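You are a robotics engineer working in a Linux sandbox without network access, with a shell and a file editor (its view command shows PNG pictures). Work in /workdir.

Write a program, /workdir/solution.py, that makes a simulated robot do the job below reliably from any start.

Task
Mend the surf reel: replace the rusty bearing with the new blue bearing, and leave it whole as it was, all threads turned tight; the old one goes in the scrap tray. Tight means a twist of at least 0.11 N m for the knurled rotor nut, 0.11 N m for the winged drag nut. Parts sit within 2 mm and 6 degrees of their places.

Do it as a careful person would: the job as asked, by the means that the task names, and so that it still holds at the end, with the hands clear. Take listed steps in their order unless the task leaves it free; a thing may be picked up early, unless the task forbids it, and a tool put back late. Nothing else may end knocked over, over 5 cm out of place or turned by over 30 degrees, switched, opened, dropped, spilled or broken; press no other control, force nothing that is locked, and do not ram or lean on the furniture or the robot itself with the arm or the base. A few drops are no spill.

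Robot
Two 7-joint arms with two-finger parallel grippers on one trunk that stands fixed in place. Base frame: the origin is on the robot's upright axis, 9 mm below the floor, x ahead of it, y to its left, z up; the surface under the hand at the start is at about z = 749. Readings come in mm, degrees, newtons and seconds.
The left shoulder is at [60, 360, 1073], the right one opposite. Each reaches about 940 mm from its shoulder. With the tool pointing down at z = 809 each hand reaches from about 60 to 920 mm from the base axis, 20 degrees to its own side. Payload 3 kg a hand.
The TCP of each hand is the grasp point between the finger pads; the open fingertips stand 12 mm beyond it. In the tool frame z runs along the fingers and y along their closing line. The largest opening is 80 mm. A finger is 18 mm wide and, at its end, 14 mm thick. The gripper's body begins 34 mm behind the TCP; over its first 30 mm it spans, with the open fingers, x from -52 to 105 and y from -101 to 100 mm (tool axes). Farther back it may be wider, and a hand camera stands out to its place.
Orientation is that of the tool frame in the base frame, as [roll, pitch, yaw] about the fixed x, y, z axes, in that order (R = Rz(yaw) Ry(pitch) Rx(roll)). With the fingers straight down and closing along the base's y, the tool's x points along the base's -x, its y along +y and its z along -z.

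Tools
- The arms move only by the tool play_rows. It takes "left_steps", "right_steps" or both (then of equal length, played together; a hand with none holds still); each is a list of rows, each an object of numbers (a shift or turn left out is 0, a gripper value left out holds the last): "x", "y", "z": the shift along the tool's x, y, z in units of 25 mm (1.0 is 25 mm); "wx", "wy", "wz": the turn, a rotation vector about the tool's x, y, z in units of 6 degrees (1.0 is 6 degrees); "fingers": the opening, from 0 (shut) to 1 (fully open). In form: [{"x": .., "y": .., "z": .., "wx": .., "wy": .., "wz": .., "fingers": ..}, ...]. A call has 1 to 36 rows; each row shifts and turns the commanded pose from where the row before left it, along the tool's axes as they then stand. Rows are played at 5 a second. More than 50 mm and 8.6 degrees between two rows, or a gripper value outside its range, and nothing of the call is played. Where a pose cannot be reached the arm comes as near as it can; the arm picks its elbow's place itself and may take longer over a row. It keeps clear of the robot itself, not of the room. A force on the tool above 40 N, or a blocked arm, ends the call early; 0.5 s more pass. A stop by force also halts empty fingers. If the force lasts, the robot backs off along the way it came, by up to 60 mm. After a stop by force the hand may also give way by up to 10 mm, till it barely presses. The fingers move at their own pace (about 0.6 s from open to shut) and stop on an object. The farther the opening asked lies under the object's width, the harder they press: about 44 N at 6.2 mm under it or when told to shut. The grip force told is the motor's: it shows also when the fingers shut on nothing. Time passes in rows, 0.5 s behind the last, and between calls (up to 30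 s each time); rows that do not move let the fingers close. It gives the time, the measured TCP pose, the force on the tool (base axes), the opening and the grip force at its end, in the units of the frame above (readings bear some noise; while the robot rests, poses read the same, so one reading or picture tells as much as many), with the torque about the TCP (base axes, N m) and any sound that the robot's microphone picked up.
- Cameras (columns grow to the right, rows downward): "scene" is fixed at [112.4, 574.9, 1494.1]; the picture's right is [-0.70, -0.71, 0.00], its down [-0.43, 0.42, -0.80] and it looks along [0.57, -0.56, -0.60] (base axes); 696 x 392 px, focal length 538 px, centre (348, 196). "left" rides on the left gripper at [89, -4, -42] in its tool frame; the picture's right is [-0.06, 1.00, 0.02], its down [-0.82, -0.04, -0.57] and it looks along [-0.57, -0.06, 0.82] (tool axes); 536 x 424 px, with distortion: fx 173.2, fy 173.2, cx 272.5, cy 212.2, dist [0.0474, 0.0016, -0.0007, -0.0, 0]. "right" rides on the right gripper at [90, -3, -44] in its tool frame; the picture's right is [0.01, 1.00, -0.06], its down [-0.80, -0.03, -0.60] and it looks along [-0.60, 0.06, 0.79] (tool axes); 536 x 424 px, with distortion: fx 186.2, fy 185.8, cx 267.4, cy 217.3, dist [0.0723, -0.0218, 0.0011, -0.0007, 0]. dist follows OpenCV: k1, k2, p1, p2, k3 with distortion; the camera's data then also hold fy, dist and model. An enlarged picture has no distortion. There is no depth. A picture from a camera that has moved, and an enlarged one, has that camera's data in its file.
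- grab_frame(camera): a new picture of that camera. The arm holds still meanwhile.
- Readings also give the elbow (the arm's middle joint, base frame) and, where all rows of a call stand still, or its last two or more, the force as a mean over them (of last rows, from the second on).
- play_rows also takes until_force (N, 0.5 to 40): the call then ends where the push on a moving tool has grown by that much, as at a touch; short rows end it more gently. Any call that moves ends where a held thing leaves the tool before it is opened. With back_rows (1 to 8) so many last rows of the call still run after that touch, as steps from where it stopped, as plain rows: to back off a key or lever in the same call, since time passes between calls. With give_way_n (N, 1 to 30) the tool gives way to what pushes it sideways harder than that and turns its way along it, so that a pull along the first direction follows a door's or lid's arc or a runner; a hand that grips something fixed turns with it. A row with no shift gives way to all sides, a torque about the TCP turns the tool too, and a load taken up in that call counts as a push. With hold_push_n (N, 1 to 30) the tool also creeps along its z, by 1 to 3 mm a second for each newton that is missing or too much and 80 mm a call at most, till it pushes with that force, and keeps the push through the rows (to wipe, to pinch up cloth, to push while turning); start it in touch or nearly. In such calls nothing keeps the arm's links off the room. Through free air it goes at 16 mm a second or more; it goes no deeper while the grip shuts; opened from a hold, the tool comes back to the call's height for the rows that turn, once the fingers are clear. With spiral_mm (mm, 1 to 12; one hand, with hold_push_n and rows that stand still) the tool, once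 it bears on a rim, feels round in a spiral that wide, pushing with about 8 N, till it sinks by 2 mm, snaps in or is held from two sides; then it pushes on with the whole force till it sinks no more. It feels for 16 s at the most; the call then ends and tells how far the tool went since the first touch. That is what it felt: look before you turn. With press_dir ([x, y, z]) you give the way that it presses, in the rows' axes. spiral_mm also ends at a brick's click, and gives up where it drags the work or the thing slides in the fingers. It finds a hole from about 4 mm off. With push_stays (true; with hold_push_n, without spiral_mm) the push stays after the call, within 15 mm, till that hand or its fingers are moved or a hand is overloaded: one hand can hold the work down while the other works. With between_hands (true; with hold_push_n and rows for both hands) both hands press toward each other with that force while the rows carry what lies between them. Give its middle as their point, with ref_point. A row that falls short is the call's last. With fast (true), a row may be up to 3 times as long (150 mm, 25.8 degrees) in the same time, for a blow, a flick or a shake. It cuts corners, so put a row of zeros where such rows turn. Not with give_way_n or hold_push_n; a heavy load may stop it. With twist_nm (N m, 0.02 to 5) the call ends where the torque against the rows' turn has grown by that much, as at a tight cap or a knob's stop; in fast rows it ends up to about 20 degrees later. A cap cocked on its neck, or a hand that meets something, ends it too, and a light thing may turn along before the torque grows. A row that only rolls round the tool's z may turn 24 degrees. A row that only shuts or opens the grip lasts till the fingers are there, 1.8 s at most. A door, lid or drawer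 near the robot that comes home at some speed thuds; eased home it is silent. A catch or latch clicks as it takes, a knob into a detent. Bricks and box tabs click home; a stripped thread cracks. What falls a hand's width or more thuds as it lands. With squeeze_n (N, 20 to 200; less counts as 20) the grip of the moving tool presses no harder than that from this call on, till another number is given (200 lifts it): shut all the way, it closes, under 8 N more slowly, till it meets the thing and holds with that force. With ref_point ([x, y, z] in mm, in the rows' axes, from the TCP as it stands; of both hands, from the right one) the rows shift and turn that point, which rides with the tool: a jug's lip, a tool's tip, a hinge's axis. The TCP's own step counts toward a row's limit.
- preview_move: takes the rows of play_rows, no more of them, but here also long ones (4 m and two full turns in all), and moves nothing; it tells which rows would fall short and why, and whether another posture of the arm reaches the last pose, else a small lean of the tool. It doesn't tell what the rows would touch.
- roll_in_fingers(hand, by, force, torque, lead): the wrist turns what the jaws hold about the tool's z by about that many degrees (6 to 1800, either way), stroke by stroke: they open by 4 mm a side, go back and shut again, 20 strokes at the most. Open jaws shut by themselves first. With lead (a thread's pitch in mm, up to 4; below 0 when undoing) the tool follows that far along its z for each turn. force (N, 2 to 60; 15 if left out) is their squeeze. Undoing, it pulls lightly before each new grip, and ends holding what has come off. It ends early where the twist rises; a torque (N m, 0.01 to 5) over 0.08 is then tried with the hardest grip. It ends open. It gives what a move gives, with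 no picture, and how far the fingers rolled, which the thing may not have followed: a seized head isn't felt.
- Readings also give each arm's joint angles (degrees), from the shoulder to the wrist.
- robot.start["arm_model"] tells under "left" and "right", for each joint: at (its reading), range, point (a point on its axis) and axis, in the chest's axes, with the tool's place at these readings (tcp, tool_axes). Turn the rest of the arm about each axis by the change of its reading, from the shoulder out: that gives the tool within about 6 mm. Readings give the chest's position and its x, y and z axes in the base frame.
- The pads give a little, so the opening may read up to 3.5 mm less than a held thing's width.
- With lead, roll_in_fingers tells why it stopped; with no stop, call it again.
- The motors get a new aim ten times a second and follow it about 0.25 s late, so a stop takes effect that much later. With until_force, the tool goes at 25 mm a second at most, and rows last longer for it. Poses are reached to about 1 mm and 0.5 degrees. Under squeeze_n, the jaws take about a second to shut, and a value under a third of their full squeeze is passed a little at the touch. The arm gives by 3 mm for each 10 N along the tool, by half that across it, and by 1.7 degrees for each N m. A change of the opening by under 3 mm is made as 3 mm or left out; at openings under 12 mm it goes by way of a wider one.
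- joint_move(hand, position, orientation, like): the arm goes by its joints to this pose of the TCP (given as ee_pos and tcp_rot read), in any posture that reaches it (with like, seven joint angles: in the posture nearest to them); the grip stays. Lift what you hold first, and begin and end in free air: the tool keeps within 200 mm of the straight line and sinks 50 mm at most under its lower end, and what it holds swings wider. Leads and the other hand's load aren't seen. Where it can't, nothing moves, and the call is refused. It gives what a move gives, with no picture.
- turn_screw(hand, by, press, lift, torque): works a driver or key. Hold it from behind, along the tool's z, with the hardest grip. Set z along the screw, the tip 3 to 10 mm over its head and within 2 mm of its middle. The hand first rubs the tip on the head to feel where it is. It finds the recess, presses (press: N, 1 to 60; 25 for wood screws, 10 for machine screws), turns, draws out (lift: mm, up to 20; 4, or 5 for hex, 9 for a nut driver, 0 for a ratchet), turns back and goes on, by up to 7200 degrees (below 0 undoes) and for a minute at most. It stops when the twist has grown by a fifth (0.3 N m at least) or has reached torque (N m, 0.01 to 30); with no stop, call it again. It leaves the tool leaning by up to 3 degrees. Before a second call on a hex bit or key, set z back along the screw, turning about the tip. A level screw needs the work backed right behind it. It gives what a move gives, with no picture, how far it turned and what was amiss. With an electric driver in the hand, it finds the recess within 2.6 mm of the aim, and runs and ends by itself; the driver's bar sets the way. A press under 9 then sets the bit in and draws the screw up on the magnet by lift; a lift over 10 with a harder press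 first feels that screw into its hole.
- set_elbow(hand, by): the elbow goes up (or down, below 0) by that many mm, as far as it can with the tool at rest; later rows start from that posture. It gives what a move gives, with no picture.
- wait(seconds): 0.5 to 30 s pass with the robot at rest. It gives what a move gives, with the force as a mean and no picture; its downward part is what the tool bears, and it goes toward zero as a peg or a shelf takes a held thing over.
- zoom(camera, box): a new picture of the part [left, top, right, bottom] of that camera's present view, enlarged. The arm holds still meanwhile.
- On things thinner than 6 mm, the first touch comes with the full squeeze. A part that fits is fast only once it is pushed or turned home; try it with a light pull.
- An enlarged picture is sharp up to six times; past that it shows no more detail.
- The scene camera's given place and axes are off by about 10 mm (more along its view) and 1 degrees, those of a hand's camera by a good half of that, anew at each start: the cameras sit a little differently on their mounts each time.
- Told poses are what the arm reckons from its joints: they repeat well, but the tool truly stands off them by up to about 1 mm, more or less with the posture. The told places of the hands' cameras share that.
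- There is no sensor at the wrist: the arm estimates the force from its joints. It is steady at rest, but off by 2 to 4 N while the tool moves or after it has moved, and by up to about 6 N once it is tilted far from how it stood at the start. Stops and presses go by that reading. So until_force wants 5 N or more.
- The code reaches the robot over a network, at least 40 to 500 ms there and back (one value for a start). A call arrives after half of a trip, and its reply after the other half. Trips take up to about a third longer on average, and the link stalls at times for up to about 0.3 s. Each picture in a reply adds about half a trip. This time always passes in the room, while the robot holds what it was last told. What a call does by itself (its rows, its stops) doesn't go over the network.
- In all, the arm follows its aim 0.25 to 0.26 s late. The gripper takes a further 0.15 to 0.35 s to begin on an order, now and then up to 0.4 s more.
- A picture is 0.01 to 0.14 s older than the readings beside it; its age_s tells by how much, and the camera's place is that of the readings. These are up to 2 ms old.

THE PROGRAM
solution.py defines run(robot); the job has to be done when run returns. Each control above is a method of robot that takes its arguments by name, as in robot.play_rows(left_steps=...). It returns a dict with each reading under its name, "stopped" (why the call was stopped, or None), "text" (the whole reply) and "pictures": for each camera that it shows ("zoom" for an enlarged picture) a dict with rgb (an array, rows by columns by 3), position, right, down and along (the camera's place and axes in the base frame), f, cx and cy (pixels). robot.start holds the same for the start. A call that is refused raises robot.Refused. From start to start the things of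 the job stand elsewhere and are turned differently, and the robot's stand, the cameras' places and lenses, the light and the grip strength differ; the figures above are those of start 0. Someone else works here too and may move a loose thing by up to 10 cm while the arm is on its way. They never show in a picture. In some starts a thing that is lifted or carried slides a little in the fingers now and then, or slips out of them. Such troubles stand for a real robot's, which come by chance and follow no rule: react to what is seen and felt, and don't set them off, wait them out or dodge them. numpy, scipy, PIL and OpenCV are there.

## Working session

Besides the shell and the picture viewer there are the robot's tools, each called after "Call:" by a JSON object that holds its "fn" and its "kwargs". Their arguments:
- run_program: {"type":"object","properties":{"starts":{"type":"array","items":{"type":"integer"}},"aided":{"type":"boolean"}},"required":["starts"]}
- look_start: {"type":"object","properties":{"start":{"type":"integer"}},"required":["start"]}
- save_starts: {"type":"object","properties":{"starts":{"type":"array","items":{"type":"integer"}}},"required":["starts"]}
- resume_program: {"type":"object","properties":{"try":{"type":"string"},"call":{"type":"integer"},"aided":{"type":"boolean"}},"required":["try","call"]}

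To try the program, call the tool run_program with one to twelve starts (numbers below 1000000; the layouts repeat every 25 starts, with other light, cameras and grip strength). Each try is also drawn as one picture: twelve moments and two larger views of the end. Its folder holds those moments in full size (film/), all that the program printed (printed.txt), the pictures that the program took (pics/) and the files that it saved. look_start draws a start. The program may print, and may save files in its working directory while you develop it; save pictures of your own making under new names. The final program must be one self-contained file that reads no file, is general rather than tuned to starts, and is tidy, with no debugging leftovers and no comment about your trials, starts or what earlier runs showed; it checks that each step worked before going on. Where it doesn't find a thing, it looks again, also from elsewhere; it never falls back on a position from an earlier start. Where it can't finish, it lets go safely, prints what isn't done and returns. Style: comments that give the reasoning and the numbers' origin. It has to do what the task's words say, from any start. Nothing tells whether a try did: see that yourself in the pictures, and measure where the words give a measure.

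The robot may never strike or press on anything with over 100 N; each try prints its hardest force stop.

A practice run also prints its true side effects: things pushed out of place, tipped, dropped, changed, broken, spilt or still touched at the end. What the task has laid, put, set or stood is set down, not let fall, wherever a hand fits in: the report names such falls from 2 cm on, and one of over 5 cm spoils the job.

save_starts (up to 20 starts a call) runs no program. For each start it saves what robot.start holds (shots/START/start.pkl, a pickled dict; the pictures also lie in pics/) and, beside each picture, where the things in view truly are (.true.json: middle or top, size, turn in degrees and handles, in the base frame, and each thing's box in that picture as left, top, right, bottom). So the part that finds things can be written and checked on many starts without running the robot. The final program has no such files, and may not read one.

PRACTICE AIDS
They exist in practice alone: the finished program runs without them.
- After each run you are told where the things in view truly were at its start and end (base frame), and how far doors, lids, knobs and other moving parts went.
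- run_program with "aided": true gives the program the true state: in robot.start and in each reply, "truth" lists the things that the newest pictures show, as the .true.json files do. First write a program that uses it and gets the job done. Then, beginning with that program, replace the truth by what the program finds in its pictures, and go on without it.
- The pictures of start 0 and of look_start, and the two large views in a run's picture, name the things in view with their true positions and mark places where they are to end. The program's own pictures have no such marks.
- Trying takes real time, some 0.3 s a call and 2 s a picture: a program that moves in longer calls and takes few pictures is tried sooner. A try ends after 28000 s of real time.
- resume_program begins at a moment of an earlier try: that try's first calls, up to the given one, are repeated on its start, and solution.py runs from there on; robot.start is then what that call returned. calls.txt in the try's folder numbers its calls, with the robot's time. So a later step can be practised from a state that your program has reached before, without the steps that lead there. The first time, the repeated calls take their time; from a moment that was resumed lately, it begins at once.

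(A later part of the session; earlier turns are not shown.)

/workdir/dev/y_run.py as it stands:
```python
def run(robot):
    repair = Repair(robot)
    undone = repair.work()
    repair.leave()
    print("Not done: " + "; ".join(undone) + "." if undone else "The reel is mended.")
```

```bash
cd /workdir; cat dev/mk.sh dev/final.sh; wc -l dev/[a-h]_*.py dev/y_run.py; cat dev/h_job.py
```

```text
cd /workdir; cat dev/[a-h]_*.py dev/y_run.py dev/z_log.py dev/z_trace.py dev/e1.py $(for e in "$@"; do echo dev/$e.py; done) > solution.py; python3 -m py_compile solution.py && python3 -m pyflakes solution.py 2>/dev/null
cd /workdir; cat dev/[a-h]_*.py dev/y_run.py > solution.py; python3 -m py_compile solution.py; awk 'length>120{print FILENAME": "FNR" too long"}' solution.py
  105 dev/a_head.py
   45 dev/b_view.py
  239 dev/c_hand.py
   48 dev/d_fit.py
   98 dev/e_reel.py
  142 dev/f_part.py
  416 dev/g_bench.py
  472 dev/h_job.py
    5 dev/y_run.py
 1570 total
class Repair:
    """The steps on the reel, as its leaflet shows them."""

    def __init__(self, robot):
        self.robot = robot
        self.hands = [Hand(robot, "left"), Hand(robot, "right")]
        # From the top of the shaft down. The palm meets the shaft's top when upright fingertips are 120 mm
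        # above the table, so the grips are shallow, and the low retainer is taken with the hand leaning.
        self.drag_nut = Part("drag nut", 156.7, Grip((0, 0, 25.5), 6.2, 30), (2.3, 32.3, 0), Shape(
            (black, 4, 16.7, 0, 4.6), (black, 0, 15.5, 4.6, 18.8, -3.5, 3.5),
            lies=((0, 90), (133, 0), (94, 90), UPSIDE_DOWN)))
        self.spool = Part("spool", 107.8, Grip((0, 0, 51), 54, 70), (20, 55.5, 0), Shape(
            (orange, 25.5, 27.5, 0, 27), (orange, 3.5, 25.5, 24, 27), (teal, 3.5, 24, 27, 45.3),
            (pale, 3.5, 27, 45.3, 49), lies=(UPRIGHT, (93, 0), UPSIDE_DOWN)))
        self.shim = Part("shim", 127, Grip((0, 0, 12.7), 20.5, 30), (2.5, 20.5, 0), Shape((red, 3.5, 10.5, 0, 5)))
        self.gear = Part("clicker gear", 121, Grip((0, 0, 12.8), 14.2, 24), (3, 14.5, 0), Shape(
            (pale, 3.4, 7.4, 0, 6), ribs=18))
        self.rotor_nut = Part("rotor nut", 106, Grip((0, 0, 21), 19.1, 27), (8, 19.8, 0), Shape(
            (brass, 5.5, 7.5, 0, 4), (brass, 5.5, 10.2, 4, 13), ribs=20, lies=(UPRIGHT, ON_EDGE, UPSIDE_DOWN)))
        self.rotor = Part("rotor", 84, Grip((0, ROTOR_ARM, 59), 7, 16), (45, 9, ROTOR_ARM), Shape(
            (black, 17, 23, 0, 17), (black, 5.5, 23, 17, 22), (black, 23, 33.5, 4, 10, -5, 5),
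            (black, 33, 37, 10, 56, -5, 5), (pale, 37.7, 38.7, 53, 56, 0, 40),
            lies=(UPRIGHT, (73, 0), (73, 35), (73, -35), (90, 152), (90, -152), (117, 180))))
        self.retainer = Part("retainer", 91, Grip((-7.7, 0, 14.5), 32.3, 43, -35), (5, 32, 0), Shape(
            (pale, 11.5, 15.9, 0, 10), (pale, 6, 11.5, 8, 10), lies=(UPRIGHT, ON_EDGE, UPSIDE_DOWN)))
        self.old = Part("rusty bearing", 88, Grip((0, 0, 15), 20.7, 32), (5.5, 21, 0), Shape(
            (rusty, 5.3, 10.5, 0, 11)))
        self.new = replace(self.old, name="blue bearing", shape=Shape(
            (pale, 5.5, 6.6, 0, 11), (blue, 6.6, 9.1, 0, 11), (pale, 9.1, 10.6, 0, 11)))
        self.hand = self.bench = None
        self.axis = None  # where the shaft's line meets the table
        self.first_seen = None  # the same by the camera alone, for the last check
        self.slack = None  # how many turns the drag nut is from tight

    def on_axis(self, height):
        return self.axis + height * UP

    @property
    def level(self):
        """Height of the hand's point above the table."""
        return self.hand.place[2] - self.axis[2]

    @property
    def between_arms(self):
        """The yaw at which the fingers pass between the rotor's arms."""
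        return self.bench.facing - 90 * self.hand.sign

    def by_arm(self, side):
        """The grip on the rotor's arm to the hand's left (+1) or right (-1)."""
        return replace(self.rotor.grip, foot=(0, -side * ROTOR_ARM, self.rotor.grip.foot[2]))

    def approach(self, height, yaw, lean, point, opening):
        """Bring that point of the hand onto the reel's axis."""
        if not self.bench.travel(self.on_axis(height), yaw, lean, point, opening):
            raise Stuck("the fingers don't get to the reel")
        self.hand.settle(self.on_axis(height))

    # ----- Finding things -----

    def reel_guesses(self):
        """Likely places by the first pictures; after those, by each hand's camera from over its side of the table."""
        pictures = self.robot.start["pictures"]
        yield from reel_candidates([View(picture) for picture in pictures.values()])
        for hand, aside in product(tuple(self.hands), (0, 250)):
            self.lead_with(hand)
            hand.move(np.array([480.0, hand.sign * aside, 1150.0]), 0.0, 0.0)
            yield from reel_candidates([hand.picture(), View(pictures["scene"])])

    def lead_with(self, hand):
        self.hand, hand.point = hand, TCP
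        self.hands.sort(key=lambda each: each is not hand)
        self.hands[1].stand_aside()

    def find_reel(self):
        for foot in self.reel_guesses():
            self.lead_with(min(self.hands, key=lambda hand: np.linalg.norm(foot - hand.shoulder)))
            seen = self.measure_reel(foot + FLANGE_RIM * UP)
            if seen:
                self.first_seen, self.slack, facing = seen
                self.axis = self.first_seen.copy()
                self.rotor.grip = self.by_arm(self.hand.sign)
                self.bench = Bench(self.hands, self.axis, facing, [
                    self.drag_nut, self.spool, self.shim, self.gear, self.rotor_nut, self.rotor, self.retainer,
                    self.old, self.new])
                return self.bench.use(self.hand)
        raise Stuck("the reel wasn't found")

    def measure_reel(self, guess):
        """The reel's foot, the turns that its drag nut is short of tight, and the rotor's direction;
        None if it isn't at the guess."""
        hand = self.hand
        views = []
        # From all round, aslant, near and far: only then do the camera's errors show apart from the reel's place.
        for point, height, yaw, lean in (
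                (TCP, 135, 0, 0), (TCP, 135, -90 * hand.sign, 0), (CAMERA, 160, hand.side_yaw(guess), -35),
                (TCP, 135, -180 * hand.sign, 0), (CAMERA, 150, -180 * hand.sign, 0),
                (CAMERA, 260, -180 * hand.sign, 0)):
            hand.point = point
            hand.move(guess + height * UP, yaw, lean)
            views.append(hand.close_up(guess, 50 if views else 70))
            seen, match = spot_flange(views[-1], guess, 35)
            if match < 0.45:  # even against the pale table the flange gives 0.6
                return None
            if len(views) == 1:
                guess = seen
        fix, flange, nut, misfit = calibrate(views, guess)
        if misfit > 0.3:  # mm; true rims fit to a fraction of that
            return None
        hand.fix = fix
        foot = at_height(nut, flange[2] - FLANGE_RIM)
        slack = float(np.clip(nut[2] - flange[2] - 4.9, 0, THREAD))  # the rims are 4.9 mm apart when tight
        return foot, slack, wrapped(rotor_angle(views, foot + self.rotor.seat * UP))

    def feel_shaft(self):
        """The camera places the reel to a millimetre or so, touch does better: the shut fingers
        rest on the bared shaft, then they pinch it from two sides, which draws the hand onto it."""
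        hand, top = self.hand, self.on_axis(SHAFT_TOP)
        self.approach(SHAFT_TOP + 4, self.bench.facing, 0, TIPS, 0)
        if not hand.press(9, top[2] - 4):
            raise Stuck("the shaft isn't where the reel was seen")
        self.axis[2] = hand.place[2] - SHAFT_TOP
        hand.move(top + 3 * UP)
        hand.open(16)
        for yaw in (self.bench.facing, self.between_arms):
            hand.move(self.on_axis(SHAFT_TOP - 12), yaw)
            if hand.grip(6):
                closing = heading(yaw + 90)
                self.axis += closing * (closing @ (hand.place - self.axis))
            hand.open(16)

    def find_things(self):
        self.bench.locate_tray()
        self.bench.locate(self.new)

    def yaw_on_reel(self, part):
        """The hand's yaw for this part: clear of the rotor's arms, and for a nut with room to turn it on."""
        if part.grip.lean:
            return self.hand.side_yaw(self.axis)
        if part is self.drag_nut:
            return self.hand.yaws(-180, 0)[1]
        if part is self.rotor_nut:
            return self.between_arms + 45
        if part in (self.shim, self.gear):
            return self.between_arms
        if part is self.rotor and abs(wrapped(self.hand.yaw - part.angle)) > 90:
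            return self.bench.facing - 180 * self.hand.sign  # it has been picked up by its other arm
        return self.bench.facing

    # ----- The rotor and its nut -----

    def turn_rotor(self, direction, within):
        """Take the rotor by an arm and turn its bail that way; gives where it then points.
        It spins freely, but may bind at first, so the grip is a light one that slides rather than forces it."""
        hand, foot = self.hand, self.on_axis(self.rotor.seat)
        for _ in range(TRIES + 3):
            error = wrapped(rotor_angle(self.bench.look_round(self.on_axis(140), 48), foot) - direction)
            if abs(error) < within:
                return direction + error
            turn = float(np.clip(-error, -60, 60))  # with the next line, this keeps the wrist within its range
            halfway = wrapped(direction + error + turn / 2 + 30 * hand.sign, 180) - 30 * hand.sign
            nearer = np.sign(heading(halfway + 90) @ (hand.shoulder - foot))
            if self.bench.pick(self.rotor, foot, halfway - turn / 2, self.by_arm(nearer), 20):
                with suppress(Slipped):
                    hand.move(hand.aim, halfway + turn / 2, turn=4)
                hand.open(self.rotor.grip.opening)
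        raise Stuck("the rotor can't be turned")

    def reach_nut(self, yaw, lean, height):
        """Straddle the rotor nut. The point 5 mm off the fingertips' middle puts their lower corner beside it."""
        self.approach(145, yaw, lean, (math.copysign(5, lean), 0, 12), 25)  # from 5 mm over the rotor's arms
        if not self.hand.feel(self.on_axis(height + 2.5)):
            raise Stuck("the fingers don't get down to the rotor nut")

    def nut_stroke(self, start, end, lean, height, **options):
        """Swing back 2.5 mm higher, grip the rotor nut, turn it and let go.
        Gives whether the fingers stayed on it, and whether the twist met its limit."""
        hand, width = self.hand, self.rotor_nut.grip.width
        grip, clear = self.on_axis(height), self.on_axis(height + 2.5)
        for yaw in np.linspace(start, (start + end) / 2, TRIES):  # less far back, should the rotor be in the way
            hand.follow([(clear, hand.yaw, lean)] + [(place, yaw, lean) for place in np.linspace(clear, grip, 4)],
                        until_force=20)
            if hand.grip(width):
                hand.move(grip, end, lean, **options)
                outcome = hand.holds(width), "torque grew" in hand.reply["text"]
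                hand.open(25)
                return outcome
            hand.open(25)
        raise Stuck("the rotor nut can't be gripped")

    def spin_nut(self, turns):
        """Run the loose rotor nut along its thread, up for positive turns. Upright fingers end 46 mm under
        the shaft's top, where the palm meets it, which is just short of the seated nut. Leaning by 25 degrees
        they get 3 mm down its side, and the rotor's arms leave them a quarter turn."""
        hand, lean, height = self.hand, 25, ROTOR_NUT_TOP - 3
        yaws = [yaw for yaw in self.between_arms + np.sign(turns) * np.arange(-44, 45, 2)
                if hand.reaches(self.on_axis(height + 14), attitude(yaw, lean))]
        if len(yaws) < 2:
            raise Stuck("the rotor nut is out of reach")
        self.turn_rotor(self.bench.facing, within=10)
        self.reach_nut(self.between_arms, lean, height)
        for _ in range(math.ceil(360 * turns / (yaws[-1] - yaws[0]))):
            stayed_on, _ = self.nut_stroke(yaws[0], yaws[-1], lean, height)
            if not stayed_on:  # they ride up off a nut that no longer turns
                break
        hand.follow([(self.on_axis(height + 2.5), yaw, lean) for yaw in (hand.yaw, self.between_arms)])

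    def wrench_nut(self, way, limits):
        """Loosen (+1) or tighten (-1) the rotor nut, a stroke for each limit on the twist; gives how many met it.
        On 3 mm of knurl a weak grip slips before the nut is tight. Leaning by 55 degrees the pads bear on all
        of it, and they bite once in every 30 degrees. So leaning, they fit in only opposite the bail, which is first
        turned 60 degrees across the forearm: nearer to its line the wrist locks, and farther is out of reach."""
        hand, lean, height = self.hand, -55, ROTOR_NUT_TOP - 7
        middle = self.turn_rotor(hand.outward(self.axis) + 60 * hand.sign, within=8) - 180 * hand.sign
        self.reach_nut(middle, lean, height)
        met = sum(self.nut_stroke(middle - 15 * way, middle + 15 * way, lean, height,
                                  turn=7.5 if limit == NO_LIMIT else 4, twist_nm=limit)[1] for limit in limits)
        hand.move(self.on_axis(height + 2.5), middle + 8 * way, lean)  # off the rotor's arm before the hand rises
        return met

    # ----- Taking apart -----

    def take_off(self, part, loosen=None):
        """Take the part off the reel and stand it on the table. `loosen` frees and grips one that can't just be
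        picked up. If it slips near the shaft it may have slid back down, so the fingers try there again."""
        hand, slipped = self.hand, False
        self.bench.survey()
        for _ in range(TRIES):
            try:
                if loosen() if loosen else self.bench.pick(part, self.on_axis(part.seat), self.yaw_on_reel(part)):
                    if self.lift_off(part):
                        return self.bench.set_down(part, hand)
                fallen = slipped and not hand.load
            except Slipped:  # the hand takes up to 100 mm to stop
                slipped, fallen = True, math.dist(hand.place[:2], self.axis[:2]) > 100
            except Stuck:
                if hand.load or not slipped:
                    raise
                fallen = True
            hand.open(part.grip.opening)
            if fallen:
                return self.bench.locate(part)
        raise Stuck(f"the {part.name} won't come off")

    def lift_off(self, part):
        """Draw the gripped part up off the shaft. Where it binds, a twist frees it; pushing it back would wedge it."""
        hand = self.hand
        self.bench.held, hand.load = part, part.grip
        above, yaw, lean = at_height(hand.place, self.axis[2] + SHAFT_TOP + 6), hand.yaw, hand.lean
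        for twist in (10, -10) * 3:
            if hand.move(above, yaw, lean, step=5, until_force=12):
                return True
            hand.move(at_height(above, hand.place[2] + 2), yaw + twist, lean, turn=4)
        hand.move(hand.place)  # stop pulling
        return False

    def regrip_wing(self, yaw, turns, squeeze):
        """Let go of the drag nut, which is so many turns from tight, swing back to the yaw and grip it anew."""
        hand, nut = self.hand, self.drag_nut
        hand.open(42)  # the wing is 31 mm long
        hand.roll(yaw - hand.yaw)
        hand.point = np.array(nut.grip.foot)
        for higher in (0, 1, 2):  # should the fingertips catch the round hub, which ends just under them
            foot = self.on_axis(nut.seat + np.clip(turns, 0, THREAD) + higher)
            hand.move(foot)
            hand.settle(foot, 0.7)
            if hand.grip(nut.grip.width, squeeze):
                return True
            hand.open(nut.grip.opening)
        return False

    def undo_drag_nut(self):
        """Half a turn at a time, rising with the thread, and 0.4 turn past its end for the error in `slack`."""
        hand, nut = self.hand, self.drag_nut
        low, high = hand.yaws(-180, 0)
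        foot, free = self.on_axis(nut.seat + min(self.slack, THREAD)), THREAD + 0.4
        _, wing, _, _ = nut.shape.spot(self.bench.look_round(foot, 50), foot, 3, nut.shape.lies[:1])
        gripped = self.bench.pick(nut, foot, low + wing % 180, squeeze=25)
        while gripped and self.slack < free:
            stroke = high - hand.yaw
            hand.roll(stroke, np.clip(THREAD - self.slack, 0, stroke / 360))
            self.slack += stroke / 360
            gripped = self.slack >= free or self.regrip_wing(low, self.slack, squeeze=25)
        return gripped and hand.grip(nut.grip.width)

    def undo_rotor_nut(self):
        """Once it has run to its thread's end, upright fingers reach it."""
        nut = self.rotor_nut
        self.wrench_nut(+1, 3 * [NO_LIMIT])
        self.spin_nut(THREAD + 0.3)
        return self.bench.pick(nut, self.on_axis(nut.seat + THREAD - 0.6), self.between_arms)

    def ease_rotor(self):
        """Lifted by one arm, the rotor binds on the retainer and takes it along, unless it is twisted meanwhile."""
        yaw, seat = self.turn_rotor(self.bench.facing, within=15), self.rotor.seat
        if not self.bench.pick(self.rotor, self.on_axis(seat), yaw):
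            return False
        self.hand.follow([(self.on_axis(seat + rise), yaw + twist, 0)
                          for rise, twist in ((3, 12), (7, -12), (11, 12), (14, 0))], turn=4)
        return True

    def pull_old_bearing(self):
        """It sits tight and is smooth, so it is twisted to and fro as it is pulled. The leaning fingers stand
        on the neck, which holds its lowest 3 mm; when it is out of that they take it anew, farther down."""
        hand, old = self.hand, self.old
        yaw = hand.side_yaw(self.axis)
        self.approach(PINION_TOP + 15, yaw, -40, CORNER, 28)
        hand.feel(self.on_axis(NECK_TOP + 3))
        if hand.feel(self.on_axis(NECK_TOP - 5), force=6, step=1) or abs(self.level - NECK_TOP) > 2.5:
            raise Stuck("the fingers don't get down to the rusty bearing")
        bottom = self.level + 0.3
        way = 1
        for rise, pull in ((5, 4.0), (34, 8.0)):  # out of the neck, then off the pinion; a mm pulls about 3 N
            hand.open(28)
            hand.move(self.on_axis(bottom), yaw - 20 * way, -40)
            hand.settle(self.on_axis(bottom), 0.5)
            if not hand.grip(old.grip.width):  # after a slip it lies on the pinion's top
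                hand.open(28)
                return self.bench.pick(old, self.on_axis(PINION_TOP), self.bench.facing)
            for _ in range(14):
                hand.move(self.on_axis(self.level + pull), yaw + 20 * way, turn=4)
                way = -way
                if self.level > bottom + rise or not hand.holds(old.grip.width):
                    break
        return hand.holds(old.grip.width)

    # ----- Putting together -----

    def put_on(self, part, rests_at, *or_lower):
        """Fetch the part and lower it down the shaft till it rests; the hand still holds it. One that stops
        early has shifted in the fingers, so it is set down and taken anew. If it slips, the fingers try at
        each height where it may have come to rest before the table is searched."""
        hand = self.hand
        above = self.on_axis(SHAFT_TOP + 3)
        for _ in range(TRIES + 1):
            self.bench.fetch(part, hand)
            yaw = self.yaw_on_reel(part)
            try:
                if self.bench.travel(above, yaw, part.grip.lean):
                    hand.settle(above)
                    if hand.feel(self.on_axis(max(SHAFT_TOP - 6, rests_at - 1.2)), force=6, step=1.5):
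                        hand.feel(self.on_axis(rests_at - 1.2))
                if self.level > rests_at + 3:
                    if not self.lift_off(part):
                        raise Stuck(f"the {part.name} is jammed on the shaft")
                    self.bench.set_down(part, hand)
            except Slipped:
                hand.open(part.grip.opening)
                for height in (rests_at, *or_lower):
                    if self.bench.pick(part, self.on_axis(height), yaw):
                        break
            if hand.load:
                part.place = hand.load = None
                return
        raise Stuck(f"the {part.name} won't go on")

    def refit(self, part):
        self.put_on(part, part.seat)
        self.hand.open(part.grip.opening)

    def fit_new_bearing(self):
        """Twist it onto the pinion as far as the upright hand goes, then push it home with the leaning fingertips,
        one on each side of the shaft. A push fit takes up to 25 N, and the force reading may be 6 N off."""
        hand, new = self.hand, self.new
        self.put_on(new, PINION_TOP, PINION_TOP - 3.5)
        yaw = hand.yaw
        for twist, depth in ((-30, 4.5), (0, 5), (-30, 5.5), (0, 5.5)):
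            hand.move(self.on_axis(PINION_TOP - depth), yaw + twist * hand.sign, 0)
        hand.move(self.on_axis(self.level))
        hand.open(new.grip.opening)
        top = new.seat + new.shape.height
        self.approach(PINION_TOP + 15, hand.side_yaw(self.axis), -40, CORNER, 15.5)  # on mid ring
        if not hand.press(32, self.axis[2] + top - 3) or self.level > top + 1.2:
            raise Stuck("the blue bearing won't go home")
        hand.move((hand.aim + hand.place) / 2)  # ease off by halves: the whole change of force would trip a stop
        hand.move(self.on_axis(top + 0.5), step=3)
        hand.open(28)

    def fit_rotor_nut(self):
        hand, nut = self.hand, self.rotor_nut
        self.put_on(nut, nut.seat + THREAD + 0.5)
        hand.roll(-90, -0.6)  # a quarter turn, pressing lightly, catches the thread
        hand.open(nut.grip.opening)
        for turns in (THREAD + 0.2, 1, 2, 3):  # each stroke loses a degree or two
            self.spin_nut(-turns)
            # The torque reading is noisy, so three strokes must show the twist asked, and a tenth more. The arm
            # recoils by a degree at each such stop; the last strokes therefore go on till the pads slip.
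            if self.wrench_nut(-1, 6 * [1.1 * TIGHT] + 2 * [NO_LIMIT]) >= 3:
                return
        raise Stuck("the rotor nut doesn't get tight")

    def fit_drag_nut(self):
        """Half a turn at a time, and by 15 degrees toward the thread's end. When it is tight its wing prises the
        jaws apart; against 20 N on fingers 18 mm wide that takes about 0.3 N m, well over what is asked."""
        hand, nut = self.hand, self.drag_nut
        self.put_on(nut, nut.seat + THREAD)
        low, high = hand.yaws(-180, 0)
        hand.grip(nut.grip.width, squeeze=20)
        done = 0.0
        while hand.width < nut.grip.width + 1.8:
            if done > (THREAD + 2) * 360:
                raise Stuck("the drag nut doesn't get tight")
            if hand.yaw < low + 1 and not self.regrip_wing(high, THREAD - done / 360, squeeze=20):
                raise Stuck("the drag nut can't be gripped")
            stroke = min(hand.yaw - low, max(15, THREAD * 360 - 15 - done))
            hand.roll(-stroke, -stroke / 360)
            done += stroke
        hand.open(44)

    def check_reel(self):
        """A part that stood proud would raise the spool and the drag nut, so these are measured as at first."""
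        self.bench.rise()
        seen = self.measure_reel(self.on_axis(FLANGE_RIM))
        if not seen:
            raise Stuck("the reel doesn't look as it did")
        foot, slack, facing = seen
        if math.dist(foot, self.first_seen) > 1.5 or slack > 0.6 or abs(wrapped(facing - self.bench.facing)) > 6:
            raise Stuck("a part doesn't sit as it did")

    def steps(self):
        return [
            ("find the reel", self.find_reel),
            ("find the blue bearing and the scrap tray", self.find_things),
            ("take off the drag nut", lambda: self.take_off(self.drag_nut, self.undo_drag_nut)),
            ("take off the spool", lambda: self.take_off(self.spool)),
            ("feel the shaft", self.feel_shaft),
            ("take off the shim", lambda: self.take_off(self.shim)),
            ("take off the clicker gear", lambda: self.take_off(self.gear)),
            ("take off the rotor nut", lambda: self.take_off(self.rotor_nut, self.undo_rotor_nut)),
            ("take off the rotor", lambda: self.take_off(self.rotor, self.ease_rotor)),
            ("take off the retainer", lambda: self.take_off(self.retainer)),
            ("take off the rusty bearing", lambda: self.take_off(self.old, self.pull_old_bearing)),
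            ("put the rusty bearing in the scrap tray", lambda: self.bench.scrap(self.old)),
            ("fit the blue bearing", self.fit_new_bearing),
            ("refit the retainer", lambda: self.refit(self.retainer)),
            ("refit the rotor", lambda: self.refit(self.rotor)),
            ("refit and tighten the rotor nut", self.fit_rotor_nut),
            ("turn the rotor back", lambda: self.turn_rotor(self.bench.facing, within=2)),
            ("refit the clicker gear", lambda: self.refit(self.gear)),
            ("refit the shim", lambda: self.refit(self.shim)),
            ("refit the spool", lambda: self.refit(self.spool)),
            ("refit and tighten the drag nut", self.fit_drag_nut),
            ("check the reel", self.check_reel),
            ("check the scrap tray", lambda: self.bench.scrap(self.old)),
        ]

    def work(self):
        """Do the steps in their order; gives the names of those that aren't done."""
        steps = self.steps()
        for n, (name, step) in enumerate(steps):
            try:
                step()
                self.bench.use(self.hand)
            except Exception as trouble:  # whatever it is, the hands must still let go safely
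                print(f"Couldn't {name}: {trouble}.")
                return [name for name, _ in steps[n:]]
        return []

    def leave(self):
        """Set down what a hand still carries, and take the hands clear."""
        hand = self.bench.hand if self.bench else self.hands[0]
        with suppress(Stuck, Slipped):
            if hand.load and hand.place[2] > self.axis[2] + SHAFT_TOP:
                self.bench.set_down(self.bench.held, hand)
        with suppress(Slipped):
            if hand.load:
                hand.feel(at_height(hand.aim, self.axis[2]))
        hand.open(min(hand.width + 8, 80))
        if self.bench:
            hand.feel(at_height(hand.aim, max(hand.aim[2], self.axis[2] + CRUISE + 40)), force=15, step=5)
        hand.stand_aside()
```

```bash
cd /workdir; cat dev/a_head.py dev/b_view.py dev/c_hand.py dev/y_run.py
```

```text
"""Mend the surf reel: swap its rusty bearing for the blue one and put it together again.

The nearer hand finds the reel and calibrates its own camera on the spool. It takes the parts off the
upright shaft one by one, stands them on bare table, puts the rusty bearing in the scrap tray, presses the
blue one in and refits the rest in reverse. Parts may slip or be moved, so each is looked for anew before
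it is picked up. Every grip is checked by the jaws' width, and every seat by the height at which it's felt.

Units are mm, degrees and newtons. Sizes of the reel are measured on it, by camera and by touch;
those of the hand are from the robot's description. A part's "foot" is the middle of its underside.
"""
import math
from contextlib import suppress
from dataclasses import dataclass, replace
from itertools import product

import cv2
import numpy as np
from scipy.optimize import least_squares
from scipy.spatial.transform import Rotation

UP = np.array([0.0, 0.0, 1.0])
UPRIGHT, ON_EDGE, UPSIDE_DOWN = (0, 0), (90, 0), (180, 0)  # ways to lie: tilt, and spin about the own axis

# Points of the hand, in tool axes.
TCP = np.zeros(3)
TIPS = np.array([0.0, 0.0, 12.0])
CORNER = np.array([-9.0, 0.0, 12.0])  # the fingertips' lowest edge when the camera's side is raised
CAMERA = np.array([89.0, 0.0, -42.0])

TABLE = 745.0  # roughly, as the task gives it; only the first look goes by this

# Heights on the reel, in mm above the table.
NECK_TOP = 91.0
ROTOR_NUT_TOP = 119.0
PINION_TOP = 121.0
FLANGE_RIM = 156.0
SHAFT_TOP = 166.0
CRUISE = 190.0  # clears the whole reel
ROTOR_ARM = 36.0  # from the axis to the middle of either arm
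THREAD = 6.0  # both threads are six turns of 1 mm
TIGHT = 0.11  # N m, as the task asks of both nuts
NO_LIMIT = 5.0  # the highest limit on a twist that the robot takes
TRIES = 4

# Matches of a picture with a shape: a part in plain view gives 0.45 to 0.9, a small one
# on its edge or a half hidden one from 0.2, and other things on the table up to 0.4.
GOOD, FAIR = 0.42, 0.18


class Stuck(Exception):
    """A step failed and trying it again didn't help."""


class Slipped(Exception):
    """The part that was being carried has left the fingers."""


@dataclass(frozen=True)
class Grip:
    foot: tuple  # where the part's foot then is, in tool axes
    width: float  # what the jaws read on it; 0 if that can't be foreseen
    opening: float  # enough to pass over it, not enough to meet its neighbours
    lean: float = 0.0
    rights: bool = False  # whether leaning back stands the fallen part up


@dataclass(eq=False)
class Part:
    name: str
    seat: float  # height of its foot on the reel
    grip: Grip  # for taking it off and putting it on
    waist: tuple  # where else it can be gripped, however it lies: height, width, distance from its axis
    shape: "Shape"
    place: np.ndarray = None  # its foot, as last known, while it is on the table
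    angle: float = 0.0  # which way it points there
    lie: tuple = UPRIGHT

    def placed(self, points):
        """Points given from its middle, where they are on the table."""
        return self.place + self.shape.rest_height(self.lie) * UP + points @ turned(self.angle, *self.lie).T


def wrapped(degrees, period=360):
    return (degrees + period / 2) % period - period / 2


def heading(degrees):
    return np.array([math.cos(math.radians(degrees)), math.sin(math.radians(degrees)), 0.0])


def at_height(place, z):
    return np.array([place[0], place[1], z])


def turned(angle, tilt, spin=0.0):
    """Axes of a thing that is spun about its own axis and tilted toward the direction `angle`."""
    return Rotation.from_euler("ZYZ", [angle, tilt, spin], degrees=True).as_matrix()


def attitude(yaw, lean=0.0):
    """Tool axes for fingers pointing down. At yaw 0 the camera is on the robot's side;
    a positive lean lowers the camera's side, a negative one raises it."""
    return turned(yaw, -lean) @ np.diag([-1.0, 1.0, -1.0])


class View:
    """A picture with its camera, corrected by `fix` (shift in mm, turn in degrees, camera axes).
    `white` is the colour that this camera gives the grey table."""

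    def __init__(self, picture, fix=np.zeros(6), white=None):
        self.picture = picture
        self.rgb = np.asarray(picture["rgb"], np.float32)
        self.white = np.median(self.rgb) if white is None else white
        self.focal = np.array([picture["f"], picture.get("fy") or picture["f"]])
        self.middle = np.array([picture["cx"], picture["cy"]])
        self.correct(fix)

    def correct(self, fix):
        told = np.array([self.picture[k] for k in ("right", "down", "along")], float).T
        self.eye = np.array(self.picture["position"], float) + told @ fix[:3]
        self.axes = told @ Rotation.from_rotvec(fix[3:], degrees=True).as_matrix()

    def project(self, points):
        seen = (np.asarray(points, float) - self.eye) @ self.axes
        depth = np.maximum(seen[..., 2], 1.0)
        x, y = seen[..., 0] / depth, seen[..., 1] / depth
        if self.picture.get("dist") is not None:
            k1, k2, p1, p2, k3 = self.picture["dist"]
            r2 = np.minimum(x * x + y * y, 3.5)  # the polynomial folds back outside the picture
            gain = 1 + r2 * (k1 + r2 * (k2 + r2 * k3))
            x, y = (x * gain + 2 * p1 * x * y + p2 * (r2 + 2 * x * x),
                    y * gain + 2 * p2 * x * y + p1 * (r2 + 2 * y * y))
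        return np.stack([x, y], -1) * self.focal + self.middle

    def colours(self, points, image=None):
        """What the picture (or an image of its size) shows at the points; NaN outside it."""
        image = self.rgb if image is None else image
        pixels = self.project(points).astype(np.float32)
        flat = pixels.reshape(-1, 1, 2)
        values = [cv2.remap(image, flat[i:i + 30000], None, cv2.INTER_LINEAR, borderValue=(np.nan,) * 4)
                  for i in range(0, len(flat), 30000)]  # remap takes under 2**15 rows
        return np.concatenate(values).reshape(pixels.shape[:-1] + image.shape[2:])

    def on_level(self, pixels, z):
        """Where the rays through pixels of an undistorted picture meet the height z."""
        flat = (np.asarray(pixels, float) - self.middle) / self.focal
        rays = np.concatenate([flat, np.ones(flat.shape[:-1] + (1,))], -1) @ self.axes.T
        return self.eye + rays * ((z - self.eye[2]) / rays[..., 2])[..., None]


class Hand:
    """One arm with its camera. A pose is a yaw, a lean and the place of `point`, which rides with the tool."""

    def __init__(self, robot, side):
        self.robot, self.side = robot, side
        self.sign = 1 if side == "left" else -1  # the right arm's yaws mirror the left's
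        self.reply = robot.start
        self.point = TCP
        self.load = None  # the grip in which it carries a part
        self.fix, self.white = np.zeros(6), None  # see View
        self.shoulder = np.array([60.0, self.sign * 360.0, 1073.0])
        self.yaw = self.lean = 0.0
        self.resync()
        self.first_picture = robot.start["pictures"][side]
        self.first_pose = self.tcp, self.axes

    def read(self, name):
        return np.array(self.reply[f"{self.side}_{name}"], float)

    @property
    def tcp(self):
        return self.read("ee_pos")

    @property
    def axes(self):
        return Rotation.from_euler("xyz", self.read("tcp_rot"), degrees=True).as_matrix()

    @property
    def place(self):
        return self.tcp + self.axes @ self.point

    @property
    def aim(self):
        return self.sent_tcp + self.sent_axes @ self.point - self.nudge

    @property
    def width(self):
        return float(self.read("width"))

    def resync(self):
        """Rows are relative to the commanded pose, which after a stop is where the tool stands."""
        self.sent_tcp, self.sent_axes, self.nudge = self.tcp, self.axes, np.zeros(3)
        closing = self.sent_axes[:, 1]
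        yaw = self.yaw + wrapped(math.degrees(math.atan2(-closing[0], closing[1])) - self.yaw)
        tipped = attitude(yaw).T @ self.sent_axes
        lean = math.degrees(math.atan2(-tipped[0, 2], tipped[2, 2]))
        if math.hypot(yaw - self.yaw, lean - self.lean) > 1:
            self.yaw, self.lean = yaw, lean

    def drop_drift(self):
        """In free air the tool stands where it was sent. If it doesn't, the reckoning of that has gone astray."""
        if np.linalg.norm(self.tcp - self.sent_tcp) > 1.8:
            self.rest()
            self.resync()

    def reaches(self, tcp, axes):
        """Whether the pose is in reach with the elbow still bent; a straight arm flips its posture.
        By the arm model the wrist is 207 mm behind the TCP and 88 mm aside, 719 mm from the shoulder at most."""
        to_wrist = tcp - 207 * axes[:, 2] - self.shoulder
        along = to_wrist @ axes[:, 2]
        across = np.linalg.norm(to_wrist - along * axes[:, 2]) - 88
        return 250 < math.hypot(along, across) < 712

    def towards(self, tcp):
        """The nearest place that the upright hand reaches, on the level line from the shoulder."""
        for share in 1 + np.array(sorted(range(-35, 60), key=abs)) / 50:
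            drawn = self.shoulder + (tcp - self.shoulder) * (share, share, 1)
            if self.reaches(drawn, attitude(0)):
                return drawn
        return tcp

    def outward(self, place):
        x, y, _ = place - self.shoulder
        return math.degrees(math.atan2(y, x))

    def side_yaw(self, place):
        """The yaw for a raised camera: fingers 75 degrees across the forearm, since in line with it the wrist locks."""
        return self.outward(place) - self.sign * 105

    def yaws(self, first, second):
        """Two yaws given for the left arm as this arm's, the lower first."""
        return sorted((self.sign * first, self.sign * second))

    def play(self, rows, **options):
        """False where the robot ended the move early."""
        for i in range(0, len(rows), 36):
            self.reply = self.robot.play_rows(**{f"{self.side}_steps": rows[i:i + 36]}, **options)
            short = self.reply["stopped"] or "out of reach" in self.reply["text"]
            slipped = self.load and self.width < self.load.width - 4
            if short or slipped:
                self.resync()
                if slipped:
                    self.load = None
                    raise Slipped
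                return False
        return True

    def row(self, shift, spin):
        """The next row. The robot rounds shifts to 0.1 mm, which would add up if it weren't followed here."""
        shift, spin = np.round(shift, 1), np.round(spin, 2)
        self.sent_tcp = self.sent_tcp + self.sent_axes @ shift
        self.sent_axes = self.sent_axes @ Rotation.from_rotvec(spin, degrees=True).as_matrix()
        return dict(zip(("x", "y", "z", "wx", "wy", "wz"), map(float, (*shift / 25, *spin / 6))))

    def rows_to(self, place, axes):
        shift = self.sent_axes.T @ (place + self.nudge - axes @ self.point - self.sent_tcp)
        spin = Rotation.from_matrix(self.sent_axes.T @ axes).as_rotvec(degrees=True)
        excess = max(np.linalg.norm(shift) / 49, np.linalg.norm(spin) / 8.4)  # over a row's limits
        if excess <= 1:
            return [self.row(shift, spin)]
        return [self.row(shift / excess, spin / excess)] + self.rows_to(place, axes)

    def follow(self, legs, step=40.0, turn=7.5, **options):
        """Move in straight legs (place, yaw, lean), by at most `step` mm and `turn` degrees a row."""
        rows, start = [], np.r_[self.aim, self.yaw, self.lean]
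        for end in map(np.hstack, legs):
            count = max(1, np.linalg.norm((end - start)[:3]) / step, np.linalg.norm((end - start)[3:]) / turn)
            for pose in np.linspace(start, end, math.ceil(count) + 1)[1:]:
                rows += self.rows_to(pose[:3], attitude(*pose[3:]))
            start = end
        self.yaw = (self.yaw + legs[-1][1]) / 2  # so that a stop on the way is read as the right turn
        if not self.play(rows, **options):
            return False
        _, self.yaw, self.lean = legs[-1]
        return True

    def move(self, goal, yaw=None, lean=None, **options):
        leg = goal, self.yaw if yaw is None else yaw, self.lean if lean is None else lean
        return self.follow([leg], **options)

    def stand_aside(self):
        self.point = TCP
        self.move(np.array([380.0, self.sign * 580.0, 1180.0]), 0.0, 0.0)

    @property
    def wound_up(self):
        """Moves close by the shoulder wind its first and third joints toward their ends (164 degrees)."""
        first, _, third = self.read("joint angles")[:3]
        return abs(first) > 130 or abs(third) > 100

    def unwind(self, lowest):
        """Go back to the arm's first posture, high above the table, if the TCP can first be raised over `lowest`."""
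        home = {name: list(map(float, self.robot.start[f"{self.side}_{reading}"])) for name, reading in (
            ("position", "ee_pos"), ("orientation", "tcp_rot"), ("like", "joint angles"))}
        self.point = TCP
        above = self.towards(at_height(self.aim, max(self.aim[2], lowest + 60)))
        if not self.move(above) and self.tcp[2] > lowest - 80:  # the wrist has locked, but it's clear of the reel
            self.move(above, lean=0.0)
        if self.tcp[2] > lowest:
            with suppress(self.robot.Refused):
                self.reply = self.robot.joint_move(hand=self.side, **home)
                self.yaw = 0.0
                self.resync()

    def roll(self, degrees, rise=0.0):
        """Turn the upright hand about its own axis, anticlockwise from above, which may be done in long rows."""
        count = max(1, math.ceil(abs(degrees) / 22))
        rises = np.diff(np.linspace(0, rise, count + 1).round(1))
        self.yaw += degrees / 2
        if not self.play([self.row(-UP * each, -UP * degrees / count) for each in rises]):
            return False
        self.yaw += degrees / 2
        return True

    def feel(self, goal, force=8.0, step=4.0):
        """Go straight up or down to the goal; False if something is in the way.
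        The force reading is noisy, so a stop counts only if it comes again at the same height."""
        yaw, lean = self.yaw, self.lean
        back = math.copysign(3.0, self.aim[2] - goal[2])
        last = math.inf
        for _ in range(6):
            if self.move(goal, yaw, lean, step=step, until_force=force):
                return True
            height = self.place[2]
            if abs(height - last) < 1.5:
                break
            last, step = height, min(step, 2.0)
            self.move(at_height(goal, height + back), yaw, lean)
        return False

    def press(self, force, lowest):
        """Push straight down till the tool bears about that force; False if it sinks to `lowest` instead.
        The arm gives 0.3 mm a newton or more, so steps of that size never overshoot."""
        free = self.read("contact_force")[2]
        for _ in range(25):
            missing = force + free - self.read("contact_force")[2]
            if missing < 2 or self.place[2] < lowest or not self.move(self.aim - 0.3 * missing * UP, step=2):
                break
        return self.place[2] > lowest

    def open(self, opening):
        """Open the jaws and make sure that they have, as they sometimes start late."""
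        self.load = None
        for _ in range(3):
            self.play([{"fingers": opening / 80}])
            if abs(self.width - opening) < 3.2:
                break

    def grip(self, width, squeeze=200):
        self.play([{"fingers": 0.0}], squeeze_n=squeeze)
        if self.width > width + 1:
            self.rest()
        return self.holds(width)

    def holds(self, width):
        return abs(self.width - width) < 2.0

    def settle(self, goal, within=0.5):
        """Joint friction leaves the tool up to a millimetre off its aim. Nudge it there,
        by less than the whole error, which would overshoot, and never so far that it presses."""
        for _ in range(6):
            if np.linalg.norm((goal - self.place) * (1, 1, 0.5)) < within:
                break
            self.nudge = np.clip(self.nudge + 0.7 * (self.aim - self.place), -2, 2)
            self.move(goal)

    def rest(self):
        """The tool creeps on for a moment after a move, and a picture is older than its pose."""
        self.play([{}, {}])

    def picture(self):
        self.rest()
        self.reply = {**self.reply, **self.robot.grab_frame(camera=self.side)}
        return View(self.reply["pictures"][self.side], self.fix)

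    def close_up(self, target, radius):
        """An enlarged picture of the ball round the target."""
        self.rest()
        tcp, axes = self.first_pose
        corners = target + radius * np.vstack([np.eye(3), -np.eye(3)])
        pixels = View(self.first_picture, self.fix).project(tcp + (corners - self.tcp) @ self.axes @ axes.T)
        size = np.array(self.first_picture["rgb"].shape[1::-1])
        half = size / 2 * np.clip(1.1 * (np.ptp(pixels, axis=0) / size).max(), 1 / 6, 0.9)
        middle = np.clip(pixels.mean(0), half, size - half)
        box = [int(v) for v in (*(middle - half), *(middle + half))]
        self.reply = {**self.reply, **self.robot.zoom(camera=self.side, box=box)}
        return View(self.reply["pictures"]["zoom"], self.fix, self.white)


def run(robot):
    repair = Repair(robot)
    undone = repair.work()
    repair.leave()
    print("Not done: " + "; ".join(undone) + "." if undone else "The reel is mended.")
```

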